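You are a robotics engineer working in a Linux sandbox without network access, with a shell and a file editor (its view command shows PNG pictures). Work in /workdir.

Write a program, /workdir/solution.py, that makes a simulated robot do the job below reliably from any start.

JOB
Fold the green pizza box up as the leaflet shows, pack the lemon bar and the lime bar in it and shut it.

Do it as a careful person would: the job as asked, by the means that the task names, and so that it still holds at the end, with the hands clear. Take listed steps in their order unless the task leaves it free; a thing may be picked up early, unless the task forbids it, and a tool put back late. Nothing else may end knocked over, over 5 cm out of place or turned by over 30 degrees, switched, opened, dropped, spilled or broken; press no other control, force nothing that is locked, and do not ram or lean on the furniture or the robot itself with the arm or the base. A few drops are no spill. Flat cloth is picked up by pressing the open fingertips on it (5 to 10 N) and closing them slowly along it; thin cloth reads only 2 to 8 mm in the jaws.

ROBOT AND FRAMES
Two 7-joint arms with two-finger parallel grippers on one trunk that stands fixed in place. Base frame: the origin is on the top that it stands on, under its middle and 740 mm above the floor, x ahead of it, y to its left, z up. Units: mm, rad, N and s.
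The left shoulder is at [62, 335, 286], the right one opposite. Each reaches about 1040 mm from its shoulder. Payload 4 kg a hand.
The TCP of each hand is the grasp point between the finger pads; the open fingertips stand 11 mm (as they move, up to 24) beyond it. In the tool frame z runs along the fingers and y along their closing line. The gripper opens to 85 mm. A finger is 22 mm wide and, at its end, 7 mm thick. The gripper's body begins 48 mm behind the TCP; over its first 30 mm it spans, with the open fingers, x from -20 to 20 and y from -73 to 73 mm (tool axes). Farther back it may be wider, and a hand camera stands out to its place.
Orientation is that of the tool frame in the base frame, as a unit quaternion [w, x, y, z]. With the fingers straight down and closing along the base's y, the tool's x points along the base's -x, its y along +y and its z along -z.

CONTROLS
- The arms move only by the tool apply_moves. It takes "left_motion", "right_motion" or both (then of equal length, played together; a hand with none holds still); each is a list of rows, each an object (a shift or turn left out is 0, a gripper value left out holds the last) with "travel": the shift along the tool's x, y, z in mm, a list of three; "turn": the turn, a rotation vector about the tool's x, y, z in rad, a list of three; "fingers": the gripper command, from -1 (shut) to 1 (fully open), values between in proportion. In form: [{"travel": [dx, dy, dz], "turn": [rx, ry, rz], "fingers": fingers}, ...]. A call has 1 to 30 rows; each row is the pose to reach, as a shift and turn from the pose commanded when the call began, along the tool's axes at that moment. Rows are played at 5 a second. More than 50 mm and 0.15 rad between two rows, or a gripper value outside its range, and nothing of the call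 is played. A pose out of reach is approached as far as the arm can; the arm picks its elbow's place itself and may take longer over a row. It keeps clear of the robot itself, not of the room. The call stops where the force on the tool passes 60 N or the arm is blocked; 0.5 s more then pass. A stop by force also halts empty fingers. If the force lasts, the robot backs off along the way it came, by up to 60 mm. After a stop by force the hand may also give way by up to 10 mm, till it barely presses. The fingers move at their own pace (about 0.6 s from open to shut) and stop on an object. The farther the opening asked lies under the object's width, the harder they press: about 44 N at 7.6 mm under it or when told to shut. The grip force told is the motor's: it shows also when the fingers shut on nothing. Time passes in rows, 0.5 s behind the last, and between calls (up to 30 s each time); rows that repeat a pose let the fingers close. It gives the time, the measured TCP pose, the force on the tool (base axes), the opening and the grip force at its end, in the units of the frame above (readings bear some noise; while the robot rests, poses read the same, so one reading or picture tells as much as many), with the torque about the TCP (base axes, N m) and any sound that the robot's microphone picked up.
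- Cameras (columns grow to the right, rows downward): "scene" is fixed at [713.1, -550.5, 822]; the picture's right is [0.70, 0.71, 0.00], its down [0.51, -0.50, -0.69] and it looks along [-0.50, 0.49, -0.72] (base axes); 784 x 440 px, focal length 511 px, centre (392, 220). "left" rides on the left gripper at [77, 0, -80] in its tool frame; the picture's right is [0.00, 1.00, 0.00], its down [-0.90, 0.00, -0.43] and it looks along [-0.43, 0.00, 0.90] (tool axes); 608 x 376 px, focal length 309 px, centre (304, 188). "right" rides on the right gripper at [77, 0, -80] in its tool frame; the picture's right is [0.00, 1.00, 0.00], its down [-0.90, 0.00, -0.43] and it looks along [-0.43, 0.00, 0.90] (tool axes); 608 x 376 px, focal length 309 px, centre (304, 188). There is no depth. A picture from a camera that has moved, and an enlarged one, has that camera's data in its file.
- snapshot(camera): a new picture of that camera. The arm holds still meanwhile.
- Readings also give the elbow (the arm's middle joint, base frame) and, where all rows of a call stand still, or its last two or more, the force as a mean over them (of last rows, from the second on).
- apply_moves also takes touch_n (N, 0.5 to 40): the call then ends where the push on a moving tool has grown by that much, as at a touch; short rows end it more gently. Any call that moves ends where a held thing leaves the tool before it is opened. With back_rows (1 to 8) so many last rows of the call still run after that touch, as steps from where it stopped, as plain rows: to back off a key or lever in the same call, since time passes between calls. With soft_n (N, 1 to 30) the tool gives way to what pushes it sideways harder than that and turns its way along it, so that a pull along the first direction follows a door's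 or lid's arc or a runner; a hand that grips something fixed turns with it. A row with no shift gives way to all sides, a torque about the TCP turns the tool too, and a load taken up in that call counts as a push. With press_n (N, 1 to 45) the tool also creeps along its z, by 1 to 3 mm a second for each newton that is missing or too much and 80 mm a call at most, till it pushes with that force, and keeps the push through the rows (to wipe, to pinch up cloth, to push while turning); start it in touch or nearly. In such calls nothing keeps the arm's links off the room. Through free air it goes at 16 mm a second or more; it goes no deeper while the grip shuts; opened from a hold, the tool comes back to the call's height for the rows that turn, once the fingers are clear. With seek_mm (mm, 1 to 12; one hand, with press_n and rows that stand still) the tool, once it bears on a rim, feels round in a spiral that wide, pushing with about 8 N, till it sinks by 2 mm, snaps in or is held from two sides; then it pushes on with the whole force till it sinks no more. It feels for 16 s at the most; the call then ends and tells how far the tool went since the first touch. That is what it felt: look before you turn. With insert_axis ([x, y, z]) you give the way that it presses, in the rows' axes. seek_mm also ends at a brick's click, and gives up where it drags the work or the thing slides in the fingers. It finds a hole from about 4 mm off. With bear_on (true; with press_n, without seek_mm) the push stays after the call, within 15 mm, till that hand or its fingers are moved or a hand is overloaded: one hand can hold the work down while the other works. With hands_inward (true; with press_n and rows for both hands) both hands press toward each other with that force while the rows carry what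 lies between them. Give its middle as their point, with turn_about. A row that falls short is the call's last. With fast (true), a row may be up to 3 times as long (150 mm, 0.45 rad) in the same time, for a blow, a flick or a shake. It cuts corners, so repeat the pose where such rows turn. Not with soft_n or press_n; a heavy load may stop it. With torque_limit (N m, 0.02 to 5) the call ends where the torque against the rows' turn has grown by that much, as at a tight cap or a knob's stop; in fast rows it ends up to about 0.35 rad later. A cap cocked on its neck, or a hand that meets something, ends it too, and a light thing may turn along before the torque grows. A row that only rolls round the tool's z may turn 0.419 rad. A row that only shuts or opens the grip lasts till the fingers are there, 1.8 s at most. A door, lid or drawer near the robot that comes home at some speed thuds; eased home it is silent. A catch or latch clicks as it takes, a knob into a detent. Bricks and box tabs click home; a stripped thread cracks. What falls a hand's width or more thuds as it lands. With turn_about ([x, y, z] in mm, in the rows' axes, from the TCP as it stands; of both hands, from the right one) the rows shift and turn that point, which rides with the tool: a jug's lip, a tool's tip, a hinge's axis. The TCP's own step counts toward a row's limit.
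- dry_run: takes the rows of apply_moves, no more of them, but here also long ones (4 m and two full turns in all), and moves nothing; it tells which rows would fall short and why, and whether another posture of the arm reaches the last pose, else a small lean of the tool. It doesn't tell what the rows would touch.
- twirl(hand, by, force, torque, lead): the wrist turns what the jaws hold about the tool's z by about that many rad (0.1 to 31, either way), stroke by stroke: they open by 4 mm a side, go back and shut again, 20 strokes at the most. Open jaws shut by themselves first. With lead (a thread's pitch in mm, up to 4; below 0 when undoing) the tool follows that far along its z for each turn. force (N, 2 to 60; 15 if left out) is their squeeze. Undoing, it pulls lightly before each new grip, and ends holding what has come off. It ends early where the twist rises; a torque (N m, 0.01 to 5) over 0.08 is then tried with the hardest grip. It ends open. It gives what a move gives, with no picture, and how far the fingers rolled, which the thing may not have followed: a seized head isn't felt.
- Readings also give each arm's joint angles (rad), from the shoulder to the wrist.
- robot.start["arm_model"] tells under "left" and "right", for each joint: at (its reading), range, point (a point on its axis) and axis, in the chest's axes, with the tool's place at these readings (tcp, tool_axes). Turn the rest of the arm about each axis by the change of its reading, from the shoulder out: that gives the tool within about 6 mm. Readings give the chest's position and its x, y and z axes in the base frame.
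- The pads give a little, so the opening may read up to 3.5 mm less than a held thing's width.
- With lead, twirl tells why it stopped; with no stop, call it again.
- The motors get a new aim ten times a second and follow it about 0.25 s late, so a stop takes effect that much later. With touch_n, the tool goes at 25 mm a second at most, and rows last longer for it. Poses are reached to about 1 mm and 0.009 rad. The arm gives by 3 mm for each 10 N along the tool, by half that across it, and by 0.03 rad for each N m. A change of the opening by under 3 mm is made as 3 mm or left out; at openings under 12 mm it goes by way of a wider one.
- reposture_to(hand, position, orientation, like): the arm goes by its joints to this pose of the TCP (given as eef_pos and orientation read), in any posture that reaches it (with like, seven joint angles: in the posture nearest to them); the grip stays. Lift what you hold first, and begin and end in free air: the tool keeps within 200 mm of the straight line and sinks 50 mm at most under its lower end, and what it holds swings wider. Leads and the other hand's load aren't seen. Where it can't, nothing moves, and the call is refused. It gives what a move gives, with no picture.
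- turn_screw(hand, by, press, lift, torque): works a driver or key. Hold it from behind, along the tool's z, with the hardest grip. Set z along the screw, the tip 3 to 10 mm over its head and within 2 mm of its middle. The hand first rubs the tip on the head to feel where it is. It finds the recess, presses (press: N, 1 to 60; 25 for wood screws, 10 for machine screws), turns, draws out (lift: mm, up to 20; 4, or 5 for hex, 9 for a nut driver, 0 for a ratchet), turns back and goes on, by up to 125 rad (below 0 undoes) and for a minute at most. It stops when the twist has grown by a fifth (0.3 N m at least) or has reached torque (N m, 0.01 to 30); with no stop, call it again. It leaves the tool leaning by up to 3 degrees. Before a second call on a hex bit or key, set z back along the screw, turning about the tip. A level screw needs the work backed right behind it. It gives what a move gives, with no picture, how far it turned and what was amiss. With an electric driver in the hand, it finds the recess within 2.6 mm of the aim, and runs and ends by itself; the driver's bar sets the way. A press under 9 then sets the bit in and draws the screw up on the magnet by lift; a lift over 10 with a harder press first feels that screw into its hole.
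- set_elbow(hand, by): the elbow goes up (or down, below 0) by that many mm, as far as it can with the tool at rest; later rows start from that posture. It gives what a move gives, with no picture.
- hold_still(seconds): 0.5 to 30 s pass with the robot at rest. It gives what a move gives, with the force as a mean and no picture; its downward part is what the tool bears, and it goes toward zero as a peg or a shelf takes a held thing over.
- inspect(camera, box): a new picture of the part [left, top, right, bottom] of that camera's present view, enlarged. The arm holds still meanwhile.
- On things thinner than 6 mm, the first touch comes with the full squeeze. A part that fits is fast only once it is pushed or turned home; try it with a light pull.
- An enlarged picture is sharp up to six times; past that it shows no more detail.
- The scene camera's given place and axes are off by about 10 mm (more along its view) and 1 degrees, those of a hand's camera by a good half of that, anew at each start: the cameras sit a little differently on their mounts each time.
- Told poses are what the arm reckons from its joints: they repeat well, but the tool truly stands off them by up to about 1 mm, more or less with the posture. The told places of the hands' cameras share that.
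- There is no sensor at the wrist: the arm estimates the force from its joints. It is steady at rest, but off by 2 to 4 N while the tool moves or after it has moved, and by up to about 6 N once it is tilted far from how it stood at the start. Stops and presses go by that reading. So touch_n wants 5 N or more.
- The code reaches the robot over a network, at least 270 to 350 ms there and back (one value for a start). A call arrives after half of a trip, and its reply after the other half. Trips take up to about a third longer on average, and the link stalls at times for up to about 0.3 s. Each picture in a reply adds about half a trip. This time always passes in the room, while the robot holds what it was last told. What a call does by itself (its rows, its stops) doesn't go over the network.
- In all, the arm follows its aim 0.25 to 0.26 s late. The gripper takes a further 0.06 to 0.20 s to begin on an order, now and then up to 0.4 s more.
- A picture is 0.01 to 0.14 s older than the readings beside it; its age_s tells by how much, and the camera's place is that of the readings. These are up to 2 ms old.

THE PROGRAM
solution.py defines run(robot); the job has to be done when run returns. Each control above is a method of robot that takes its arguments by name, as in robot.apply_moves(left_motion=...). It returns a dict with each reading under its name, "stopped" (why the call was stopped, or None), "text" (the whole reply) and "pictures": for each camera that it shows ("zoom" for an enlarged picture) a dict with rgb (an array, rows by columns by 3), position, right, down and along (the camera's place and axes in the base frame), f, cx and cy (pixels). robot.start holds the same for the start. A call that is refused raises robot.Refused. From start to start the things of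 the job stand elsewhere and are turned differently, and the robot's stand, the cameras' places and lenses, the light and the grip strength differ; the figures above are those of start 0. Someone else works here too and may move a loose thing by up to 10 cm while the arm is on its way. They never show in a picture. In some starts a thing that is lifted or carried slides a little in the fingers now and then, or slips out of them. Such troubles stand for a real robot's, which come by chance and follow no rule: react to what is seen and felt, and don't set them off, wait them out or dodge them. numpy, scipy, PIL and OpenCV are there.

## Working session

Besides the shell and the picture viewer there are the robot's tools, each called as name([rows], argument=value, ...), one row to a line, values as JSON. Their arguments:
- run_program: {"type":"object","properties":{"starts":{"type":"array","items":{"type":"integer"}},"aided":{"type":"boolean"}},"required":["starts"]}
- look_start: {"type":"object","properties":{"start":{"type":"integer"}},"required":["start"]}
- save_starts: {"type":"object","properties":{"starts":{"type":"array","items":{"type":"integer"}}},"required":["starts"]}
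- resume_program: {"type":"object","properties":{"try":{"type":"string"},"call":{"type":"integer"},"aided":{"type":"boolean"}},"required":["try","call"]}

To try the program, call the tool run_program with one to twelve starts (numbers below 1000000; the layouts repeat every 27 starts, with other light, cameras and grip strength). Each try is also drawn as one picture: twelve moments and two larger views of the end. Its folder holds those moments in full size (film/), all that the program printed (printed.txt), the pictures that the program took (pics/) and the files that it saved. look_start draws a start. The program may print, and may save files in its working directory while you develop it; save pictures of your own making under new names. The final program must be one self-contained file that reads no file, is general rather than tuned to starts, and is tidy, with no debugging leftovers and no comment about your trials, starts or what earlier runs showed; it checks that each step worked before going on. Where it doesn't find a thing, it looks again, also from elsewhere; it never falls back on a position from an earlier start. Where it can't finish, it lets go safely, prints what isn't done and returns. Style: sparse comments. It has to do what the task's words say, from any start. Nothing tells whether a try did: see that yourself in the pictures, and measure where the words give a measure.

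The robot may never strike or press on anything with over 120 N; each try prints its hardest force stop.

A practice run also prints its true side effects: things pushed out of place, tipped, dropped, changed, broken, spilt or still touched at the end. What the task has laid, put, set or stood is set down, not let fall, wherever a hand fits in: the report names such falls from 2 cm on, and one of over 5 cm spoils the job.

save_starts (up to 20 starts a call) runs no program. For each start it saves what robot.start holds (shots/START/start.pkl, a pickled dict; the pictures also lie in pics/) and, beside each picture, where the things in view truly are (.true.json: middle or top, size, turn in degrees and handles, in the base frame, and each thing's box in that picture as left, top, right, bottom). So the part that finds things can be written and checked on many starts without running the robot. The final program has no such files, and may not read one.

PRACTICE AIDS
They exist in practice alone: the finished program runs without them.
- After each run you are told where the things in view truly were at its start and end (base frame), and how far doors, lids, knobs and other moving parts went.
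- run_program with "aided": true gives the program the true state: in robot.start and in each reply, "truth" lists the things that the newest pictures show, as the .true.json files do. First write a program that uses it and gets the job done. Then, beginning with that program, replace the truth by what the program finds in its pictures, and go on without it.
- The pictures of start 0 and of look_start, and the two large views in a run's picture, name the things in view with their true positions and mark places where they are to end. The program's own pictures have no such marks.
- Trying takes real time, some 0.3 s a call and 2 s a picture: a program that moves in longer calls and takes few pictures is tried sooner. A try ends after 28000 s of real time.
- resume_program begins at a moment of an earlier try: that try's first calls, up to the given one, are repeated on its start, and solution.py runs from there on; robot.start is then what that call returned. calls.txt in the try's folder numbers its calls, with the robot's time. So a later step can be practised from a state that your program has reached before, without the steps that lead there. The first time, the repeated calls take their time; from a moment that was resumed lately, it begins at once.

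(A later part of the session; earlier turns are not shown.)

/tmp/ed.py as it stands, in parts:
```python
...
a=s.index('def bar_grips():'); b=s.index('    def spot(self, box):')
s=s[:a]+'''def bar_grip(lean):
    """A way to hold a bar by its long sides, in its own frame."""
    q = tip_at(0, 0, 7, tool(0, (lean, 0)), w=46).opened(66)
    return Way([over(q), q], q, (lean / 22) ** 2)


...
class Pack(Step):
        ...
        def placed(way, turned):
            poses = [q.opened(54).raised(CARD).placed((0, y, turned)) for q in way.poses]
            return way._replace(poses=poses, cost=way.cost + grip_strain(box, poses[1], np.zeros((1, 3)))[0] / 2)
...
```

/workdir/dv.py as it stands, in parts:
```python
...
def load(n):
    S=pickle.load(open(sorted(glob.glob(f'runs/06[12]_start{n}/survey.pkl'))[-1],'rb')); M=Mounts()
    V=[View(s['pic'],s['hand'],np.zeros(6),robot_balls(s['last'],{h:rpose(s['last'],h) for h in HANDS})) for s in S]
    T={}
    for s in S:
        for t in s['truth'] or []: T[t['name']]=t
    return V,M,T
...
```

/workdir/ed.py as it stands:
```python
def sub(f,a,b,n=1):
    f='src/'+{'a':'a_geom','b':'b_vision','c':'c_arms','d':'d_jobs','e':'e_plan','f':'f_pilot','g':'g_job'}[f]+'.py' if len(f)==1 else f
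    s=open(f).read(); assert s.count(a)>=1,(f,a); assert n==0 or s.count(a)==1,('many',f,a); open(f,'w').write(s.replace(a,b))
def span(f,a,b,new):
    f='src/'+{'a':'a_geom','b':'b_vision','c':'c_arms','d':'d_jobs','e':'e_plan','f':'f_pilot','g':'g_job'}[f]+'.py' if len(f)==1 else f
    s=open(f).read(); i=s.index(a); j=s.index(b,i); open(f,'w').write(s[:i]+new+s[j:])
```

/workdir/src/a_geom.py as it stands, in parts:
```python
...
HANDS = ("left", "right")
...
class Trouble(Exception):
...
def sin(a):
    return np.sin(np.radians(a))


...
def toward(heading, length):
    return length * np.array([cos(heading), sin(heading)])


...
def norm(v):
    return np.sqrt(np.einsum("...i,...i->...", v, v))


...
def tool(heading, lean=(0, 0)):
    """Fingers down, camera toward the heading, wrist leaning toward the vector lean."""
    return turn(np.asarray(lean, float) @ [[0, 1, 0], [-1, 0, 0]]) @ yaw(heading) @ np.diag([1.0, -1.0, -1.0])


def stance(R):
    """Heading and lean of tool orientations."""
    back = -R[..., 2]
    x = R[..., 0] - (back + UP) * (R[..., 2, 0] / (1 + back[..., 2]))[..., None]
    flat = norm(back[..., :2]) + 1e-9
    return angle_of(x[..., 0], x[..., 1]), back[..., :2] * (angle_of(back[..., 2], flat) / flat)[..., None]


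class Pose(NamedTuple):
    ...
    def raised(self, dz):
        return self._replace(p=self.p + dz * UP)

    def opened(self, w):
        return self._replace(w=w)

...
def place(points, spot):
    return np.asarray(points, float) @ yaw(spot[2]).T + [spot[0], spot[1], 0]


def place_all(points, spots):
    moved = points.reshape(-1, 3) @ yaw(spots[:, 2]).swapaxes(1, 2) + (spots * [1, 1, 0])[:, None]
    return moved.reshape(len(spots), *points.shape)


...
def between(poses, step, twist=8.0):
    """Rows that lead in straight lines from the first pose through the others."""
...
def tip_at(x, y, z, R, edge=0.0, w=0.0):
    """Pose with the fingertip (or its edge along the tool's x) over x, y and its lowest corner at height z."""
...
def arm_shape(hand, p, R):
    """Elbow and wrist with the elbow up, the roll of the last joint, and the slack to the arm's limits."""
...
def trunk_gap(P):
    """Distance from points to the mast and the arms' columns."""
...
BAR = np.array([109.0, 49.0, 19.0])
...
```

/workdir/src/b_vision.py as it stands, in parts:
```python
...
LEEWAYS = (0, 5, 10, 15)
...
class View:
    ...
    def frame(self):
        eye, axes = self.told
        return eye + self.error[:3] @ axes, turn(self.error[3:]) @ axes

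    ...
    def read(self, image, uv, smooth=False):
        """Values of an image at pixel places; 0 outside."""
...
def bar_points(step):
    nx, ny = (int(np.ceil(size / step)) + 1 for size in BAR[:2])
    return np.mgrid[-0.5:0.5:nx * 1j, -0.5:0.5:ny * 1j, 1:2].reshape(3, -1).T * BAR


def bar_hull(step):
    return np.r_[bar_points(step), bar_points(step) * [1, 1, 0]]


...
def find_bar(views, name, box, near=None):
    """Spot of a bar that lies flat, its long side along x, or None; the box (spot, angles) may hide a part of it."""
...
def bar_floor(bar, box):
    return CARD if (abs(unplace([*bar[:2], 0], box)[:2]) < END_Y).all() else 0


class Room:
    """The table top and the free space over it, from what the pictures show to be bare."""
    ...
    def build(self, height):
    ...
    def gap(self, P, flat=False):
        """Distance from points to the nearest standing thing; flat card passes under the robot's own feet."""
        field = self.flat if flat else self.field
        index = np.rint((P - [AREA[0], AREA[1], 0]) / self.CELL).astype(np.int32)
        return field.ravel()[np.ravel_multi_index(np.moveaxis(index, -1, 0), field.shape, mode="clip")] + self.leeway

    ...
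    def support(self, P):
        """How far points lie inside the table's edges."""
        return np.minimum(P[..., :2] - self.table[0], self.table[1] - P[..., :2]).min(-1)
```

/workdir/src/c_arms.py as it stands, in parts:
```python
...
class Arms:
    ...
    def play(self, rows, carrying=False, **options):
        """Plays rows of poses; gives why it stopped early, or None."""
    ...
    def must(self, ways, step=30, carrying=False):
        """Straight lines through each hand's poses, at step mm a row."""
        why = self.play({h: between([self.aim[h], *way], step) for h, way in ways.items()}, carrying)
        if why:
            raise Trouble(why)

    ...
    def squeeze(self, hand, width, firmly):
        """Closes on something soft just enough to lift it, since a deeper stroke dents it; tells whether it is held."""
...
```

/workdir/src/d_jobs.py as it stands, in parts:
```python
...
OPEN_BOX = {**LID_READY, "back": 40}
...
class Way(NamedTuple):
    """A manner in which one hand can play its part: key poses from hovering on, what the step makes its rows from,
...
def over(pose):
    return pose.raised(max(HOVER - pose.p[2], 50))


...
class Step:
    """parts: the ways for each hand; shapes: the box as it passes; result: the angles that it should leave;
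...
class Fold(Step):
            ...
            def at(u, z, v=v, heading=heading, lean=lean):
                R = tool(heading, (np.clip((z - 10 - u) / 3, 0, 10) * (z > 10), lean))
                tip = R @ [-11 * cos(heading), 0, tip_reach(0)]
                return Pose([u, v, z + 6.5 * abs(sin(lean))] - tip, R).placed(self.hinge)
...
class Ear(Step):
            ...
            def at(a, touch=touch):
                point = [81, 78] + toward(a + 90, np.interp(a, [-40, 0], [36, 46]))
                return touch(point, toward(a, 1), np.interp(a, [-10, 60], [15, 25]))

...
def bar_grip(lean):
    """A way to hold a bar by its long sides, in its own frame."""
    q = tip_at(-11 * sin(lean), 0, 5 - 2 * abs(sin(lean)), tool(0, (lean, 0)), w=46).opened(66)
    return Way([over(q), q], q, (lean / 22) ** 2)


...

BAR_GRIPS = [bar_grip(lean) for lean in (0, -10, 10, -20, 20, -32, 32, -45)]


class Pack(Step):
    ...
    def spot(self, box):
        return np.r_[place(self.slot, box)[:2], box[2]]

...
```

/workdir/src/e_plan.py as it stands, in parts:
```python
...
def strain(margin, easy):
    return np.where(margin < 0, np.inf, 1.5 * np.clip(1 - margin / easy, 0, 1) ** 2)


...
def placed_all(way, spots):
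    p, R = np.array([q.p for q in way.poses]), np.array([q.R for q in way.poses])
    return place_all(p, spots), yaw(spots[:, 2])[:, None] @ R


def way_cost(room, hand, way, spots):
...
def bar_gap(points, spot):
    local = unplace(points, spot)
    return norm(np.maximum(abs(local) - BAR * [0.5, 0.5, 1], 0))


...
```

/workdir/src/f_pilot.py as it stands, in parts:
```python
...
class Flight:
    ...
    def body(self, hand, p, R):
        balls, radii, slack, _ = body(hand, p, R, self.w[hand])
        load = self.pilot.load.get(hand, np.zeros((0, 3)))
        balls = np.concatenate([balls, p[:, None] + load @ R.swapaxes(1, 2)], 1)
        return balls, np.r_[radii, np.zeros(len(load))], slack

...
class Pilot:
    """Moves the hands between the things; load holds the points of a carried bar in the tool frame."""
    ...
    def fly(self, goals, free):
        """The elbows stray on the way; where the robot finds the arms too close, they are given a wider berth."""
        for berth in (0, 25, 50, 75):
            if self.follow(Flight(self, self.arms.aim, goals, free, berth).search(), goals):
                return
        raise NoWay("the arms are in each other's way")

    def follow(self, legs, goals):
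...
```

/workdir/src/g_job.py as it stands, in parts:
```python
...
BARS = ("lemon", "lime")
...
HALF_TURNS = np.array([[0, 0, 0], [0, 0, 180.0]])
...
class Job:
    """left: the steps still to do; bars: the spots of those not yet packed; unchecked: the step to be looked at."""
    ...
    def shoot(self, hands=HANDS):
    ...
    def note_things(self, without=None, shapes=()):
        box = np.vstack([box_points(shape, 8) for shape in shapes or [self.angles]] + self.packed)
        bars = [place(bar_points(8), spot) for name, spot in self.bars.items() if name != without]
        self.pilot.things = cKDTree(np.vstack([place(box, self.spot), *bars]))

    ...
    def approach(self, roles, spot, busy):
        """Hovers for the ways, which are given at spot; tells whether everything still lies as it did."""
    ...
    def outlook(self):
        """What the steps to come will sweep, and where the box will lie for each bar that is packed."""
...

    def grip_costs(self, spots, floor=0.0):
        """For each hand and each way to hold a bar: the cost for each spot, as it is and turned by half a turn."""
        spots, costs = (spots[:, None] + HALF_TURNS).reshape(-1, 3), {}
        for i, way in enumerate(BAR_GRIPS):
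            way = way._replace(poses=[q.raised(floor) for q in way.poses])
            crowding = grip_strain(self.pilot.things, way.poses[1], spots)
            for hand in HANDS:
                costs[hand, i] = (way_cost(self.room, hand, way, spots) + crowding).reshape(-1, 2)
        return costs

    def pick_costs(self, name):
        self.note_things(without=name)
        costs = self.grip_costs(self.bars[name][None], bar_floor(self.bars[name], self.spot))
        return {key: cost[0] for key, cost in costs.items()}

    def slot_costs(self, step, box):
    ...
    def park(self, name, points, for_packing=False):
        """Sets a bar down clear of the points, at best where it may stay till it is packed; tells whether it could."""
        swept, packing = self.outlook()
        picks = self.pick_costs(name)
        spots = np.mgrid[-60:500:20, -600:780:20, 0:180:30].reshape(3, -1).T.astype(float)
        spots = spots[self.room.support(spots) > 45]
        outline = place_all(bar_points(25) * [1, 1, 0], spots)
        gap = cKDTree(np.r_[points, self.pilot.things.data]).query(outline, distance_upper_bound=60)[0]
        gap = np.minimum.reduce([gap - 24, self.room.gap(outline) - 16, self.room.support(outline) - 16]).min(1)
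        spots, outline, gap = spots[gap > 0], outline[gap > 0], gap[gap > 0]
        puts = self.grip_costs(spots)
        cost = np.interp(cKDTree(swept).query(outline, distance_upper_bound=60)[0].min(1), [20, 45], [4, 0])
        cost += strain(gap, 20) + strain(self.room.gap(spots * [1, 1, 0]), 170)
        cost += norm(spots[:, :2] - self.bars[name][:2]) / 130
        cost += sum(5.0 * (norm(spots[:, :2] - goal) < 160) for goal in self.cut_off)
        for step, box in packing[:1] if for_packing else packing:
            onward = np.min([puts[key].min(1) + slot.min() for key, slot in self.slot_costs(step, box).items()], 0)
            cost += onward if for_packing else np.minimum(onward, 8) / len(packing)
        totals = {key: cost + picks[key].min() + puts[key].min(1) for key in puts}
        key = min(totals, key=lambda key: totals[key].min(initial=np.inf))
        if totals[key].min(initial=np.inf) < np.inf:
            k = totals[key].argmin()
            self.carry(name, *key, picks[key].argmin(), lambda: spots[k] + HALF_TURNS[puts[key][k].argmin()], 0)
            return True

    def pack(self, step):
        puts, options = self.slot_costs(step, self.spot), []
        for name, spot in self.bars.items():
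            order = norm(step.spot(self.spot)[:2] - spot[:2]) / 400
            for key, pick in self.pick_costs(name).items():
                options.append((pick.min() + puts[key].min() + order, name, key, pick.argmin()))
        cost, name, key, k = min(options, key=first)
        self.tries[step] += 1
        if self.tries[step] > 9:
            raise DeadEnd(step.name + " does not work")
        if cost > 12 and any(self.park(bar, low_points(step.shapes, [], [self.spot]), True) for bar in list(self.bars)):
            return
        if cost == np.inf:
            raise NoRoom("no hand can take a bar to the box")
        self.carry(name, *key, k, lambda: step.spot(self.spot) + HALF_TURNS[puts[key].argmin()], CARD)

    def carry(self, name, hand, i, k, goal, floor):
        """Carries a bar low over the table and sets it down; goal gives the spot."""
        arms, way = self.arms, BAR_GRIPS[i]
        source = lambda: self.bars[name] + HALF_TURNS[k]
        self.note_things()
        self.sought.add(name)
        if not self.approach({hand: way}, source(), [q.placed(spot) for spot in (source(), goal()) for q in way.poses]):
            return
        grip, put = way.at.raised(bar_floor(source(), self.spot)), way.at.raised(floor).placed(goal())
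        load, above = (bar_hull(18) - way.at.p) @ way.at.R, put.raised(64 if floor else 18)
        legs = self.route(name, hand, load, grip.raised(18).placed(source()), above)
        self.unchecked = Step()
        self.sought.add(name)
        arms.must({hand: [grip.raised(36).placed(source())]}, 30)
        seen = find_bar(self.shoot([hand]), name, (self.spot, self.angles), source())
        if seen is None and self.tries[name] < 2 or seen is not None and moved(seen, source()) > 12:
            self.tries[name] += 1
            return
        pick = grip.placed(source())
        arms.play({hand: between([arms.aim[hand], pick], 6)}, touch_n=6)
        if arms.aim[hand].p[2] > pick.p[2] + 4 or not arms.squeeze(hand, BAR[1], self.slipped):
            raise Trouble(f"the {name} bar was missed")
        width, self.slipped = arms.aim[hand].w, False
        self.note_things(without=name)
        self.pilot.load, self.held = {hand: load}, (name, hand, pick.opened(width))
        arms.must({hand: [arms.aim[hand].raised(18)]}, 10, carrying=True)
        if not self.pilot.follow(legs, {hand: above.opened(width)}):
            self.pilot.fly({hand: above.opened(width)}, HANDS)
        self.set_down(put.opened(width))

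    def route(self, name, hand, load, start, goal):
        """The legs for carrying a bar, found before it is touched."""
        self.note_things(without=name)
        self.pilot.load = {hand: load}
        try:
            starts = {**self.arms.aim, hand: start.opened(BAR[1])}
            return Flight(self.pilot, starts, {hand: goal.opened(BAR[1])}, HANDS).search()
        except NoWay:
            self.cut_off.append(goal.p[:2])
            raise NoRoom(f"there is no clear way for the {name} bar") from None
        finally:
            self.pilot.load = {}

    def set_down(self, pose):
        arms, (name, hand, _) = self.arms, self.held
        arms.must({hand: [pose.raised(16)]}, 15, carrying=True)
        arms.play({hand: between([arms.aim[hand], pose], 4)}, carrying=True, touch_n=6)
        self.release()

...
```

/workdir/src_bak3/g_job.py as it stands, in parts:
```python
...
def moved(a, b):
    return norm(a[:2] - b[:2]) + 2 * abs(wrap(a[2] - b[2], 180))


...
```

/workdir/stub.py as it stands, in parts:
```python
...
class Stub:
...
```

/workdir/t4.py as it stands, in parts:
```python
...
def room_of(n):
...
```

```bash
cd /workdir && cat t34.py | head -40; echo ----; cat t4.py | head -30; echo ---; cat src/f_pilot.py
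```

```text
exec(open('stub.py').read().split('for N in map')[0])
def job_at(run,spot,angles,bars,done):
    D=pickle.load(open(f'runs/{run}/room.pkl','rb')); R=Room.__new__(Room); R.table=D['table']; R.build(D['height'])
    J=Job(Stub()); J.room,J.spot,J.bars,J.angles=R,np.array(spot,float),dict(zip(BARS,np.array(bars,float))),angles
    J.plan=Plan(R,J.spot,J.order); J.plan.reckon(J.bars.values()); J.pilot=Pilot(J.arms,R); J.note_things()
    J.left=frozenset(s for st in J.order for s in st if not done(s)); J.arms.force=lambda h:np.zeros(3); return J
if __name__=='__main__':
    out=[]
    J=job_at('091_start113',(150,-26,11),{**TRAY,('wing',-1):58},[(-40,-180,120),(-60,-318,120)],lambda s:not(isinstance(s,(RaiseBack,Pack,LowerLid,PressLid)) or getattr(s,'panel',0) in ('flap',('wing',1))))
    for lee in (0,5,10):
        J.room.leeway=lee
        C=J.plan.choices(J.left,J.spot,J.bars.values(),True); print(lee,len(C),box_gap(J.room,[J.angles],J.spot[None]),[(round(c[0],1),None if c[2] is None else c[2].astype(int).tolist()) for c in C[:6]])
        print([i for i,c in enumerate(C) if c[2] is None or J.find_drag(c[2])][:10])
    J.room.leeway=0; J.work=None
    def go(J):
        J.survey=lambda:None; del out[:]
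        try: Job.work(J)
        except Trouble as t: print('STOP',t)
        print(' '.join(out))
    go(J)
    J=job_at('091_start115',(166,88,204),LID_READY,[(-59,221,90),(70,198,27)],lambda s:not(isinstance(s,(RaiseBack,Pack,LowerLid,PressLid)))); go(J)
----
exec(open('dv.py').read())
W=pickle.load(open('rooms.pkl','rb'))
def room_of(n):
    s,B,H,tb=W[n]; R=Room.__new__(Room); R.table=tb; R.build(H); s=s.copy(); s[2]=s[2]%360 if abs(wrap(s[2]))>90 else wrap(s[2]); return R,s,list(B.values())
def label(st): return type(st).__name__[:3]+(str(getattr(st,"panel",""))[2:3]+str(getattr(st,"panel",""))[-3:-1].replace("'",'').replace(' ','').replace('(','').replace(')',''))
if __name__=='__main__':
  t=time.time(); order=stages(); print([(label(s),[len(p) for p in s.parts],len(pairings(s)) if len(s.parts)>1 else 0) for g in order for s in g],time.time()-t)
  for n in map(int,sys.argv[1:]):
    R,s,B=room_of(n); t=time.time(); P=Plan(R,s,order); t1=time.time()-t; P.reckon(B)
    left=frozenset(P.own); o=f'{n} N{len(P.stations)} {t1:.0f}s {np.round(s)} '; first=True
    bad=[label(k) for k,v in P.own.items() if v.min()==np.inf]
    while left:
        C=P.choices(left,s,B,not first); first=False
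        if not C: o+=' STUCK '+label(P.pending(left)[0]); left-={P.pending(left)[0]}; continue
        c,st,stn,roles=C[0]
        if stn is not None: s=stn; o+=f'\n    ->{s.astype(int).tolist()}'
        o+=f" {label(st)}:{list(roles)[0][0]}{cast(R,st,s[None])[0][0]:.1f}"; left-={st}
    print(o,bad,f'{time.time()-t:.0f}s')
---


# ---------------------------------------------------------------- finding ways through the room

def polar(hand, pose):
    """The wrist's bearing and distance from the shoulder, height, roll, lean: moves in these keep joints in range."""
    _, wrist, roll, _ = arm_shape(hand, pose.p, pose.R)
    d = wrist - shoulder(hand)
    return np.r_[angle_of(d[0], d[1]), norm(d[:2]), pose.p[2], roll, stance(pose.R)[1]]


def polar_course(hand, corners):
    """Places and orientations of the rows that lead through polar corners."""
    course = []
    for a, b in zip(corners, corners[1:]):
        d, out = b - a, max(a[1], b[1]) + 120
        swing = np.radians(abs(d[0])) * out + abs(d[1]) + np.radians(norm(d[4:])) * WRIST
        n = int(np.ceil(max(np.hypot(swing, d[2]) / 44, (abs(d[0] + d[3]) + norm(d[4:])) / 7.6)))
        course += [a + d * k / n for k in range(1, n + 1)]
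    course = np.array(course or corners[-1:])
    R = tool(course[:, 0] + course[:, 3], course[:, 4:])
    return np.c_[shoulder(hand)[:2] + toward(course[:, 0], course[:, 1]).T + WRIST * R[:, :2, 2], course[:, 2]], R


def sweep(hand, a, b):
    return [Pose(p, R, b.w) for p, R in zip(*polar_course(hand, [polar(hand, a), polar(hand, b)]))]


def arrays(poses):
    return np.array([q.p for q in poses]), np.array([q.R for q in poses]), max(q.w for q in poses)


def bodies(hand, poses):
    return body(hand, *arrays(poses))


def perches(room, hand):
    """Poses well above the table from which a hand can look on or keep out of the way."""
    bearing, out, z, roll = np.mgrid[-108:109:12, 130:500:60, 240:331:90, -135:136:45].reshape(4, -1)
    p, R = np.c_[shoulder(hand)[:2] + toward(bearing, out).T, z], tool(bearing + roll)
    balls, radii, slack, _ = body(hand, p, R, 0)
    usable = (slack > 25) & ((room.gap(balls) - radii).min(1) > 30)
    return p[usable], R[usable], balls[usable], radii


class Flight:
    """A search for the legs that take the hands to their goals one at a time. A state gives each hand's polar place."""

    def __init__(self, pilot, start, goals, free, berth=0):
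        self.pilot, self.movers, self.berth, self.chance = pilot, sorted({*goals, *free}), berth, pilot.chance
        ends = start, {**start, **goals}
        self.w = {h: max(end[h].w for end in ends) for h in HANDS}
        self.start, self.end = ({h: tuple(polar(h, end[h])) for h in HANDS} for end in ends)
        self.funnels = {h: [(end[h].p, np.maximum([[-30], [-150]], self.gaps(h, *arrays([end[h]])[:2], state) - 3))
                            for end, state in zip(ends, (self.start, self.end))] for h in HANDS}

    def body(self, hand, p, R):
        balls, radii, slack, _ = body(hand, p, R, self.w[hand])
        load = self.pilot.load.get(hand, np.zeros((0, 3)))
        balls = np.concatenate([balls, p[:, None] + load @ R.swapaxes(1, 2)], 1)
        return balls, np.r_[radii, np.zeros(len(load))], slack

    def gaps(self, hand, p, R, state):
        """Room between the arm and the things, and between the arms, at each pose; none beyond the joints' range."""
        balls, radii, slack = self.body(hand, p, R)
        other, sizes, _ = self.body(OTHER[hand], *polar_course(OTHER[hand], np.array([state[OTHER[hand]]])))
        swell = 8 + self.berth / 2
        apart = ball_gap(balls, radii + swell * (radii > 50), other, sizes + swell * (sizes > 50)) - 6
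        gap = np.minimum(self.pilot.room.gap(balls), self.pilot.things.query(balls, distance_upper_bound=110)[0])
        return np.array([np.where(slack > -4, (gap - radii).min(1), -99), apart])

    def leg(self, hand, state, goal, lifts):
        best, loaded = (np.inf, None), hand in self.pilot.load
        for lift in (None, *lifts):
            corners = np.array([state[hand], state[hand], goal, goal])
            corners[1:3, 2] = corners[1:3, 2] if lift is None else corners[:, 2].max() + lift
            p, R = polar_course(hand, corners)
            cost = 0.08 * len(p) + 0.3 * cramped(hand, p, R).sum() + loaded * p[:, 2].max() / 80
            if cost < best[0]:
                gaps = self.gaps(hand, p, R, state)
                least = np.min([np.minimum(6, gap + norm(p - end) / [[20], [8]]) for end, gap in self.funnels[hand]], 0)
                if (gaps > least).all():
                    cost += (np.clip(1 - gaps.min(0) / (16 if loaded else 35), 0, 1) ** 2).sum()
                    best = min(best, (cost, (hand, p, R)), key=first)
        return best

    def legs(self, a, b, lifts=()):
        options = []
        for order in itertools.permutations(h for h in HANDS if a[h] != b[h]):
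            state, total, legs = dict(a), 0, []
            for hand in order:
                cost, leg = self.leg(hand, state, b[hand], lifts) if total < np.inf else (total, None)
                state[hand], total, legs = b[hand], total + cost, legs + [leg]
            options.append((total, legs))
        return min(options, key=first)

    def wander(self, state, carry_low):
        hand = self.chance.choice(self.movers)
        corners = np.array([self.start[hand], self.end[hand], state[hand]])
        via = corners[self.chance.integers(3, size=6), range(6)] + self.chance.normal(0, [22, 110, 0, 25, 3, 3])
        low = carry_low and hand in self.pilot.load
        via[2] = self.chance.choice([90, 120, 160, 200] if low else [HOVER, HOVER, 240, 330, 400])
        return {**state, hand: tuple(via)}

    def search(self):
        """Tries the direct courses; if they are blocked or tight, grows chains of random states from both ends."""
        best, trees = self.legs(self.start, self.end, (0, 30, 60, 110, 180)), ([[self.start]], [[self.end]])
        for k in range(1500):
            if best[0] < 7 + k / 25:
                break
            grown, other = trees[k % 2], trees[1 - k % 2]
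            chain = min((grown[i] for i in self.chance.integers(len(grown), size=2)), key=len)
            chain = chain + [self.wander(chain[-1], k < 700)]
            if self.legs(*chain[-2:])[0] < np.inf:
                grown.append(chain)
                for far in (other[0], other[self.chance.integers(len(other))]):
                    if self.legs(chain[-1], far[-1])[0] < np.inf:
                        states = (chain + far[::-1])[::-1 if k % 2 else 1]
                        costs, legs = zip(*map(self.legs, states, states[1:]))
                        best = min(best, (sum(costs), sum(legs, [])), key=first)
        if best[0] == np.inf:
            raise NoWay("there is no clear way for the hands")
        return best[1]


class Pilot:
    """Moves the hands between the things; load holds the points of a carried bar in the tool frame."""

    def __init__(self, arms, room):
        self.arms, self.room, self.things, self.load = arms, room, None, {}
        self.perches, self.chance = {h: perches(room, h) for h in HANDS}, np.random.default_rng(1)

    def perch(self, hand, sight=None, busy=(), elsewhere=False):
        """A pose nearby, or elsewhere, that sees the points of sight and is clear of the other hand's busy poses."""
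        p, R, balls, radii = self.perches[hand]
        now = self.arms.aim[hand]
        roll = arm_shape(hand, p, R)[2] - arm_shape(hand, now.p, now.R)[2]
        cost = (norm(p - now.p) + 3 * abs(roll)) / 2500 + 0.8 * cramped(hand, p, R)
        cost += np.maximum(-SIDE[hand] * p[:, 1], 0) / 200
        cost += elsewhere * 1.5 * np.exp(-(norm(p - now.p) + 2 * abs(roll)) / 150)
        if sight is None:
            cost += abs(SIDE[hand] * p[:, 1] - 520) / 300 + abs(p[:, 0] - 380) / 600 - p[:, 2] / 600
        else:
            seen = ((sight - p[:, None]) @ R - LENS) @ turn([0, -LENS_TILT, 0])
            up, across = seen[..., 0] / seen[..., 2], seen[..., 1] / seen[..., 2]
            cost += p[:, 2] / 900 - 2 * ((abs(across) < 0.92) & (up < 0.57) & (up > -0.15)).mean(1)
        other, best = bodies(OTHER[hand], busy)[:2] if busy else None, (np.inf, 0)
        for k in np.argsort(cost):
            if cost[k] > best[0]:
                break
            crowding = 3 * strain(ball_gap(balls[k], radii, *other).min() - 10, 70) if busy else 0
            best = min(best, (cost[k] + crowding, k))
        if best[0] == np.inf:
            raise NoWay("one hand finds no place clear of the other")
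        return Pose(p[best[1]], R[best[1]], now.w if hand in self.load else 0)

    def bring(self, goals, free=HANDS):
        """Takes the hands to their goals; free hands may be sent out of the way, or aside to be untwisted."""
        self.fly(goals, free)
        twisted = [h for h in goals if h in free and self.arms.twisted(h)]
        if twisted:
            self.fly({h: self.perch(h) for h in free}, free)
            for h in twisted:
                self.arms.reposture(h, self.arms.aim[h])
            self.fly(goals, free)

    def fly(self, goals, free):
        """The elbows stray on the way; where the robot finds the arms too close, they are given a wider berth."""
        for berth in (0, 25, 50, 75):
            if self.follow(Flight(self, self.arms.aim, goals, free, berth).search(), goals):
                return
        raise NoWay("the arms are in each other's way")

    def follow(self, legs, goals):
        widths = {h: q.w for h, q in {**self.arms.aim, **goals}.items()}
        legs = [(h, [Pose(*row, widths[h]) for row in zip(p, R)]) for h, p, R in legs]
        while legs:
            batch = dict([legs.pop(0)])
            if legs and legs[0][0] not in batch and self.apart(dict([*batch.items(), legs[0]])):
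                batch.update([legs.pop(0)])
            batch = evened(batch)
            for k in range(0, max(map(len, batch.values())), 28):
                rows = {h: r[k:k + 28] for h, r in batch.items()}
                if not self.arms.reaches(rows):
                    self.mend_elbows(30)
                    if not self.arms.reaches(rows):
                        return False
                self.arms.must(rows, 48, carrying=bool(self.load))
            self.mend_elbows(80)
        self.arms.settle(goals)
        return True

    def mend_elbows(self, slack):
        for hand in HANDS:
            if hand not in self.load:
                self.arms.mend_elbow(hand, slack)

    @staticmethod
    def apart(rows):
        left, right = (bodies(h, evened(rows)[h]) for h in HANDS)
        gaps = ball_gap(*left[:2], *right[:2])
        return gaps.min() > min(45, gaps[0] - 3, gaps[-1] - 3)


class Hand:
    """One hand in its part of a step; it takes and gives poses in the box's frame."""

    def __init__(self, arms, name, way, spot, confirm_box):
        self.arms, self.name, self.at, self.spot, self.confirm_box = arms, name, way.at, spot, confirm_box

    def placed(self, poses):
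        return [q.placed(self.spot) for q in poses]

    def go(self, step, *poses):
        self.arms.must({self.name: self.placed(poses)}, step)

    def together(self, other, step, poses, other_poses):
        self.arms.must({self.name: self.placed(poses), other.name: self.placed(other_poses)}, step)

    def touch(self, force, step, *poses):
        self.arms.play({self.name: between([self.arms.aim[self.name], *self.placed(poses)], step)}, touch_n=force)

    def pose(self):
        p, R, _ = self.arms.pose(self.name)
        return Pose(unplace(p, self.spot), yaw(-self.spot[2]) @ R, self.arms.aim[self.name].w)

    def force(self):
        return self.arms.force(self.name) @ yaw(self.spot[2])

    def ease_onto(self, pose, depth):
        rows = between([self.arms.aim[self.name], *self.placed([pose.raised(7)])], 28)
        self.arms.must({self.name: rows + between(self.placed([pose.raised(7), pose.raised(-depth)]), 6)}, 30)

    def hold(self, force):
        self.ease_onto(self.at, 6)
        self.arms.bear_on(self.name, force)
        self.confirm_box()

    def feel_table(self, at):
        """The height to ask for so that the fingertip just clears the table, felt on the card."""
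        self.ease_onto(at(CARD), 4.5)
        return self.pose().p[2] - at(CARD - 0.4).p[2] + 0.2

    def push(self, at, force):
        """How deep to aim for that force."""
        idle, outward, depth = self.force(), at(0).p - at(1).p, 7.0
        for _ in range(4):
            self.go(6, at(depth))
            lack = force - (self.force() - idle) @ outward
            depth += np.clip(lack / 1.5, 0, 6)
            if lack < 3:
                break
        return depth

    def pinch(self):
        self.go(25, self.at)
        self.arms.grip(self.name, 1)
```

```bash
cd /workdir && cat dv.py | head; cat > t61.py <<'E'
exec(open('t34.py').read().split("if __name__")[0])
out=[]
D=pickle.load(open('runs/103_start1109/room.pkl','rb')); R=Room.__new__(Room); R.table=D['table']; R.build(D['height'])
bar=np.array([10,-284,-55.])
for off in (0,-20,-40):
  for lean in (0,-10,10,-20,20,-32,32,-45):
    way=bar_grip(lean)
    o=''
    for k in (0,1):
        s=bar+HALF_TURNS[k]; s[:2]+=toward(bar[2],off)
        for h in HANDS[:1]:
            p,Rr=placed_all(way,s[None]); e,w,roll,slack=arm_shape(h,p,Rr)
            balls,radii,_,_=body(h,p,Rr,66); g=(R.gap(balls)-radii)[0]
            o+=f' | k{k} slack{slack.min():.0f} roll{roll[0,1]:.0f} gap{g.min():.0f}@{np.unravel_index(g.argmin(),g.shape)[1]} c{way_cost(R,h,way,s[None])[0]:.1f}'
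    print(off,lean,o)
E
python3 t61.py
```

```text
import pickle,json,glob,time,sys
exec(''.join(open(f).read() for f in sorted(glob.glob('src/[a-z]_*.py'))))
np.set_printoptions(precision=2,suppress=True,linewidth=200)
def rpose(last,h):
    w,x,y,z=last[h+'_orientation']; return Pose(np.array(last[h+'_eef_pos'],float),Rotation.from_quat([x,y,z,w]).as_matrix(),min(85,last[h+'_gripper_width']))
def load(n):
    S=pickle.load(open(sorted(glob.glob(f'runs/06[12]_start{n}/survey.pkl'))[-1],'rb')); M=Mounts()
    V=[View(s['pic'],s['hand'],np.zeros(6),robot_balls(s['last'],{h:rpose(s['last'],h) for h in HANDS})) for s in S]
    T={}
    for s in S:
0 0  | k0 slack-1 roll40 gap-64@15 cinf | k1 slack-1 roll-140 gap-54@11 cinf
0 -10  | k0 slack34 roll43 gap-62@15 cinf | k1 slack-33 roll-143 gap-86@23 cinf
0 10  | k0 slack-33 roll37 gap-86@23 cinf | k1 slack31 roll-137 gap-37@11 cinf
0 -20  | k0 slack70 roll47 gap-50@15 cinf | k1 slack-60 roll-146 gap-88@19 cinf
0 20  | k0 slack-60 roll34 gap-88@19 cinf | k1 slack35 roll-133 gap-14@11 cinf
0 -32  | k0 slack111 roll52 gap-27@15 cinf | k1 slack-86 roll-148 gap-93@19 cinf
0 32  | k0 slack-86 roll32 gap-93@19 cinf | k1 slack40 roll-128 gap-10@29 cinf
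0 -45  | k0 slack110 roll58 gap-49@29 cinf | k1 slack-105 roll-151 gap-75@18 cinf
-20 0  | k0 slack53 roll41 gap-59@15 cinf | k1 slack29 roll-139 gap-36@11 cinf
-20 -10  | k0 slack89 roll45 gap-53@15 cinf | k1 slack19 roll-142 gap-67@23 cinf
-20 10  | k0 slack19 roll38 gap-67@17 cinf | k1 slack33 roll-135 gap-14@11 cinf
-20 -20  | k0 slack119 roll49 gap-33@15 cinf | k1 slack-12 roll-145 gap-95@22 cinf
-20 20  | k0 slack-12 roll35 gap-95@22 cinf | k1 slack37 roll-131 gap3@11 cinf
-20 -32  | k0 slack114 roll54 gap-28@30 cinf | k1 slack-44 roll-148 gap-93@20 cinf
-20 32  | k0 slack-44 roll32 gap-93@20 cinf | k1 slack42 roll-126 gap-28@30 cinf
-20 -45  | k0 slack106 roll60 gap-65@29 cinf | k1 slack-73 roll-150 gap-84@18 cinf
-40 0  | k0 slack91 roll42 gap-46@15 cinf | k1 slack30 roll-138 gap-14@11 cinf
-40 -10  | k0 slack116 roll46 gap-33@15 cinf | k1 slack27 roll-141 gap-47@22 cinf
-40 10  | k0 slack63 roll39 gap-57@15 cinf | k1 slack34 roll-134 gap3@11 cinf
-40 -20  | k0 slack117 roll51 gap-11@15 cinf | k1 slack24 roll-144 gap-88@23 cinf
-40 20  | k0 slack32 roll36 gap-88@23 cinf | k1 slack39 roll-129 gap2@30 cinf
-40 -32  | k0 slack112 roll56 gap-39@30 cinf | k1 slack-26 roll-147 gap-88@20 cinf
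-40 32  | k0 slack-26 roll33 gap-88@20 cinf | k1 slack44 roll-124 gap-39@30 cinf
-40 -45  | k0 slack102 roll62 gap-70@29 cinf | k1 slack-56 roll-149 gap-92@19 cinf
```

```bash
cd /workdir && python3 -c "
import json,glob
f=sorted(glob.glob('shots/1001/pics/*.true.json'))[0]
T=json.load(open(f))
T=T if isinstance(T,list) else T.get('things',T)
for t in T:
    if 'bar' in t['name']: print(t)
"; sed -n '/^def bar_points/,/^class Room/p' src/b_vision.py; grep -n "LEEWAYS =" src/*.py; grep -l "T: .*\(lemon\|lime\)" runs/09[1-6]*/log.txt | wc -l; ls t5*.py t6*.py; grep -l -i "shove" t*.py
```

```text
{'name': 'lemon bar', 'centre': [26.0, -195.0, 10.0], 'size': [49.0, 109.0, 19.0], 'yaw': 34.0, 'tilt': 0, 'foot_top_z': [0.0, 19.0]}
{'name': 'lime bar', 'centre': [173.0, -292.0, 10.0], 'size': [49.0, 109.0, 19.0], 'yaw': -170.0, 'tilt': 0, 'foot_top_z': [0.0, 19.0]}
def bar_points(step):
    nx, ny = (int(np.ceil(size / step)) + 1 for size in BAR[:2])
    return np.mgrid[-0.5:0.5:nx * 1j, -0.5:0.5:ny * 1j, 1:2].reshape(3, -1).T * BAR


def bar_hull(step):
    return np.r_[bar_points(step), bar_points(step) * [1, 1, 0]]


def in_sight(view, P, spot, angles):
    hidden = covered(unplace(view.frame()[0], spot), unplace(P.reshape(-1, 3), spot), folded(angles))
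    return view.read(view.open * ~view.glare, view.project(P)) * ~hidden.reshape(P.shape[:-1])


def find_bar(views, name, box, near=None):
    """Spot of a bar that lies flat, its long side along x, or None; the box (spot, angles) may hide a part of it."""
    shape = lambda P: (abs(P[..., :2]) < BAR[:2] / 2).all(-1)
    cells = ground_cells(BAR[2], 4)
    if near is not None:
        cells = cells[abs(cells[:, 0, 0] - near[0]) < 190][:, abs(cells[0, :, 1] - near[1]) < 190]
    votes = [in_sight(v, cells, *box) * (v.read(v.bar[name], v.project(cells)) - 0.3) for v in views]
    score, spot = best_match(np.sign(np.sum(votes, 0)), cells, shape, 76, range(-90, 90, 6))
    if score < 0.65:
        return None
    floor = bar_floor(spot, box[0])
    patch = np.mgrid[-70:70.1:2, -40:40.1:2, floor + 7:floor + 19:11].reshape(3, -1).T
    ramp = np.clip((BAR[:2] / 2 - abs(patch[:, :2])).min(-1) / 3, -1, 1)
    images = [cv2.blur(np.float32(v.open * (2.0 * v.bar[name] + v.glare - 1)), (3, 3)) for v in views]
    weights = [ramp * in_sight(v, place(patch, spot), *box) / norm(v.frame()[0] - [*spot[:2], 0]) ** 2 * 1e5
               for v in views]

    def miss(s):
        return -sum(v.read(image, v.project(place(patch, s)), True) @ w for v, image, w in zip(views, images, weights))
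    options = {"initial_simplex": spot + 3 * np.eye(4, 3), "xatol": 0.2, "fatol": 1}
    return optimize.minimize(miss, spot, method="Nelder-Mead", options=options).x


def bar_floor(bar, box):
    return CARD if (abs(unplace([*bar[:2], 0], box)[:2]) < END_Y).all() else 0


class Room:
src/b_vision.py:6:LEEWAYS = (0, 5, 10, 15)
35
t5.py
t50.py
t51.py
t52.py
t53.py
t54.py
t55.py
t56.py
t57.py
t58.py
t59.py
t6.py
t60.py
t61.py
```

```bash
cd /workdir && rm -rf src_bak6 && cp -r src src_bak6 && cat > e52.py <<'E'
from ed import *
sub('d','''def bar_grip(lean):
    """A way to hold a bar by its long sides, in its own frame."""
    q = tip_at(-11 * sin(lean), 0, 5 - 2 * abs(sin(lean)), tool(0, (lean, 0)), w=46).opened(66)
    return Way([over(q), q], q, (lean / 22) ** 2)
''','''def bar_grip(lean, along=0):
    """A way to hold a bar by its long sides, in its own frame."""
    q = tip_at(along - 11 * sin(lean), 0, 5 - 2 * abs(sin(lean)), tool(0, (lean, 0)), w=46).opened(66)
    return Way([over(q), q], q, (lean / 22) ** 2 + (along / 50) ** 2)
''')
sub('d','''BAR_GRIPS = [bar_grip(lean) for lean in (0, -10, 10, -20, 20, -32, 32, -45)]
''','''def pinned(spots):
    """No end of cost where a bar reaches under one of the robot's feet, so that it can't be lifted."""
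    return strain(trunk_gap(place_all(bar_points(12), spots)).min(1), 1)


BAR_GRIPS = [bar_grip(lean) for lean in (0, -10, 10, -20, 20, -32, 32, -45)]
TUG_GRIPS = [bar_grip(lean, along) for lean in range(-35, 36, 7) for along in (-40, -20, 0, 20, 40)]
''')
sub('g','''    def grip_costs(self, spots, floor=0.0):''','''    def grip_costs(self, spots, floor=0.0, ways=BAR_GRIPS):''')
sub('g','''        for i, way in enumerate(BAR_GRIPS):
            way = way._replace''','''        for i, way in enumerate(ways):
            way = way._replace''')
sub('g','''        costs = self.grip_costs(self.bars[name][None], bar_floor(self.bars[name], self.spot))
        return {key: cost[0] for key, cost in costs.items()}
''','''        spot = self.bars[name]
        costs = self.grip_costs(spot[None], bar_floor(spot, self.spot))
        return {key: cost[0] + pinned(spot[None]) for key, cost in costs.items()}
''')
sub('g','''        swept, packing = self.outlook()
        picks = self.pick_costs(name)
''','''        picks = self.pick_costs(name)
        if np.min(list(picks.values())) == np.inf:
            return self.tug(name)
        swept, packing = self.outlook()
''')
sub('g','''    def pack(self, step):''','''    def tug(self, name):
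        """Slides a bar that can't be lifted where it lies out into the open; tells whether it could."""
        shifts = np.array([[*toward(a, length), 0] for a in range(0, 360, 20) for length in (30, 55, 80, 110)])
        courses, floor = self.bars[name] + np.linspace(0, shifts, 5), bar_floor(self.bars[name], self.spot)
        spots = courses.reshape(-1, 3)
        outline = place_all(bar_points(12) * [1, 1, 0], spots)
        gap = np.minimum(self.pilot.things.query(outline)[0], self.room.gap(outline, True)).min(1)
        gap = np.minimum(gap, self.room.support(spots) - 20).reshape(5, -1)
        cost = strain(gap.min(0) - min(gap[0, 0] - 2, 12), 1) + norm(shifts) / 130 + pinned(courses[-1])
        cost += np.min(list(self.grip_costs(courses[-1]).values()), (0, 2))
        for self.room.leeway in LEEWAYS:
            grips = self.grip_costs(spots, floor, TUG_GRIPS)
            totals = {key: grip.reshape(5, -1, 2).max(0) + cost[:, None] for key, grip in grips.items()}
            hand, i = key = min(totals, key=lambda key: totals[key].min())
            n, k = divmod(totals[key].argmin(), 2)
            if totals[key][n, k] < np.inf:
                self.slide(name, hand, TUG_GRIPS[i], k, shifts[n])
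                return True

    def pack(self, step):''')
span('g','''    def carry(self, name''','''    def route(self''','''    def hover_over(self, name, hand, way, k, goal):
        source = self.bars[name] + HALF_TURNS[k]
        self.note_things()
        self.sought.add(name)
        return self.approach({hand: way}, source, [q.placed(spot) for spot in (source, goal) for q in way.poses])

    def take(self, name, hand, grip, source):
        """Shuts the hand on a bar, unless a last look shows that it is not there."""
        arms, pick = self.arms, grip.placed(source)
        self.unchecked = Step()
        self.sought.add(name)
        arms.must({hand: [pick.raised(36)]}, 30)
        seen = find_bar(self.shoot([hand]), name, (self.spot, self.angles), source)
        if seen is None and self.tries[name] < 2 or seen is not None and moved(seen, source) > 12:
            self.tries[name] += 1
            return False
        arms.play({hand: between([arms.aim[hand], pick], 6)}, touch_n=6)
        if arms.aim[hand].p[2] > pick.p[2] + 4 or not arms.squeeze(hand, BAR[1], self.slipped):
            raise Trouble(f"the {name} bar was missed")
        self.slipped = False
        return True

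    def slide(self, name, hand, way, k, shift):
        if self.hover_over(name, hand, way, k, self.bars[name] + HALF_TURNS[k] + shift):
            source = self.bars[name] + HALF_TURNS[k]
            if self.take(name, hand, way.at.raised(bar_floor(source, self.spot)), source):
                self.arms.must({hand: [self.arms.aim[hand]._replace(p=self.arms.aim[hand].p + shift)]}, 8)
                self.bars[name] = self.bars[name] + shift

    def carry(self, name, hand, i, k, goal, floor):
        """Carries a bar low over the table and sets it down; goal gives the spot."""
        arms, way = self.arms, BAR_GRIPS[i]
        if not self.hover_over(name, hand, way, k, goal()):
            return
        source = self.bars[name] + HALF_TURNS[k]
        grip, put = way.at.raised(bar_floor(source, self.spot)), way.at.raised(floor).placed(goal())
        load, above = (bar_hull(18) - way.at.p) @ way.at.R, put.raised(64 if floor else 18)
        legs = self.route(name, hand, load, grip.raised(18).placed(source), above)
        if not self.take(name, hand, grip, source):
            return
        width = arms.aim[hand].w
        self.note_things(without=name)
        self.pilot.load, self.held = {hand: load}, (name, hand, grip.placed(source).opened(width))
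        arms.must({hand: [arms.aim[hand].raised(18)]}, 10, carrying=True)
        if not self.pilot.follow(legs, {hand: above.opened(width)}):
            self.pilot.fly({hand: above.opened(width)}, HANDS)
        self.set_down(put.opened(width))

''')
E
cat ed.py; python3 e52.py && sed -n '/def hover_over/,/def route/p' src/g_job.py | tail -8
cat > t62.py <<'E'
# shoved bars: which can be lifted, tugged or neither
exec(open('t34.py').read().split("if __name__")[0])
out=[]; rng=np.random.default_rng(0); tot=collections.Counter()
def slide(self,name,hand,way,k,shift): self.res=(hand,np.round(way.at.p[0]),round(stance(way.at.R)[1][0]),k,np.round(shift[:2]).tolist(),self.room.leeway)
Job.slide=slide
for n in map(int,sys.argv[1:]):
    R,s,B=room_of(n); J=Job(Stub()); J.room,J.spot,J.angles=R,np.array((200,0,s[2])),OPEN_BOX; J.pilot=Pilot(J.arms,R); c=collections.Counter(); bad=[]
    for b,name in enumerate(BARS):
        for t in range(40):
            new=B[b]+np.r_[toward(rng.uniform(0,360),rng.uniform(50,100)),0]
            ol=place(bar_points(12)*[1,1,0],new)
            if R.support(ol).min()<0 or R.gap(ol,True).min()<0 or bar_gap(ol,B[1-b]).min()<3: continue
            J.bars={name:new}; J.room.leeway=0; J.spot=np.array((2000,0,0.))
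            if np.min(list(J.pick_costs(name).values()))<np.inf: c['lift']+=1
            elif J.tug(name): c['tug%d'%J.res[-1]]+=1
            else: c['none']+=1; bad.append(np.round(new).astype(int).tolist())
    print(n,dict(c),bad[:4],flush=True); tot+=c
print(tot)
E
(python3 t62.py 0 1 2 3 4 5 6 7 8 9 10 11 12 13 > o1.txt 2>&1 & python3 t62.py 14 15 16 17 18 19 20 21 22 23 24 25 26 > o2.txt 2>&1; wait); cat o1.txt o2.txt | cut -c1-200
```

```text
def sub(f,a,b,n=1):
    f='src/'+{'a':'a_geom','b':'b_vision','c':'c_arms','d':'d_jobs','e':'e_plan','f':'f_pilot','g':'g_job'}[f]+'.py' if len(f)==1 else f
    s=open(f).read(); assert s.count(a)>=1,(f,a); assert n==0 or s.count(a)==1,('many',f,a); open(f,'w').write(s.replace(a,b))
def span(f,a,b,new):
    f='src/'+{'a':'a_geom','b':'b_vision','c':'c_arms','d':'d_jobs','e':'e_plan','f':'f_pilot','g':'g_job'}[f]+'.py' if len(f)==1 else f
    s=open(f).read(); i=s.index(a); j=s.index(b,i); open(f,'w').write(s[:i]+new+s[j:])
        self.note_things(without=name)
        self.pilot.load, self.held = {hand: load}, (name, hand, grip.placed(source).opened(width))
        arms.must({hand: [arms.aim[hand].raised(18)]}, 10, carrying=True)
        if not self.pilot.follow(legs, {hand: above.opened(width)}):
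            self.pilot.fly({hand: above.opened(width)}, HANDS)
        self.set_down(put.opened(width))

    def route(self, name, hand, load, start, goal):
0 {'lift': 65, 'tug10': 3, 'none': 1, 'tug0': 5} [[103, 283, 36]]
1 {'tug0': 9, 'lift': 59} []
2 {'tug0': 18, 'lift': 46, 'none': 2, 'tug10': 1, 'tug15': 1} [[103, -328, -80], [102, -328, -80]]
3 {'lift': 60, 'none': 12, 'tug15': 1, 'tug10': 1, 'tug0': 2} [[-68, 49, -6], [-46, 47, -6], [-11, 28, -6], [-1, 44, -6]]
4 {'lift': 55, 'tug0': 1} []
5 {'tug0': 8, 'lift': 69} []
6 {'lift': 49, 'tug0': 9, 'tug5': 2, 'none': 2, 'tug10': 1} [[17, 280, -38], [21, 277, -38]]
7 {'lift': 40, 'tug0': 12, 'tug5': 1} []
8 {'lift': 52, 'tug15': 2, 'none': 3, 'tug0': 10, 'tug5': 2} [[101, 289, 52], [125, 294, 52], [-13, 55, 10]]
9 {'lift': 62, 'tug5': 1, 'tug0': 7} []
10 {'tug0': 6, 'lift': 59} []
11 {'lift': 44, 'tug0': 10, 'tug5': 1} []
12 {'lift': 49} []
13 {'lift': 60, 'tug0': 10} []
Counter({'lift': 769, 'tug0': 107, 'none': 20, 'tug5': 7, 'tug10': 6, 'tug15': 4})
14 {'lift': 45, 'tug0': 11, 'none': 1, 'tug5': 1} [[99, 339, -79]]
15 {'lift': 65, 'tug0': 7} []
16 {'lift': 63, 'tug0': 12} []
17 {'lift': 74} []
18 {'lift': 46, 'tug0': 26} []
19 {'lift': 58, 'tug0': 11, 'tug10': 1} []
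20 {'lift': 35} []
21 {'lift': 58} []
22 {'lift': 59} []
23 {'lift': 54, 'tug0': 8} []
24 {'lift': 47} []
25 {'lift': 50, 'tug0': 7} []
26 {'lift': 64, 'tug0': 2} []
Counter({'lift': 718, 'tug0': 84, 'none': 1, 'tug5': 1, 'tug10': 1})
```

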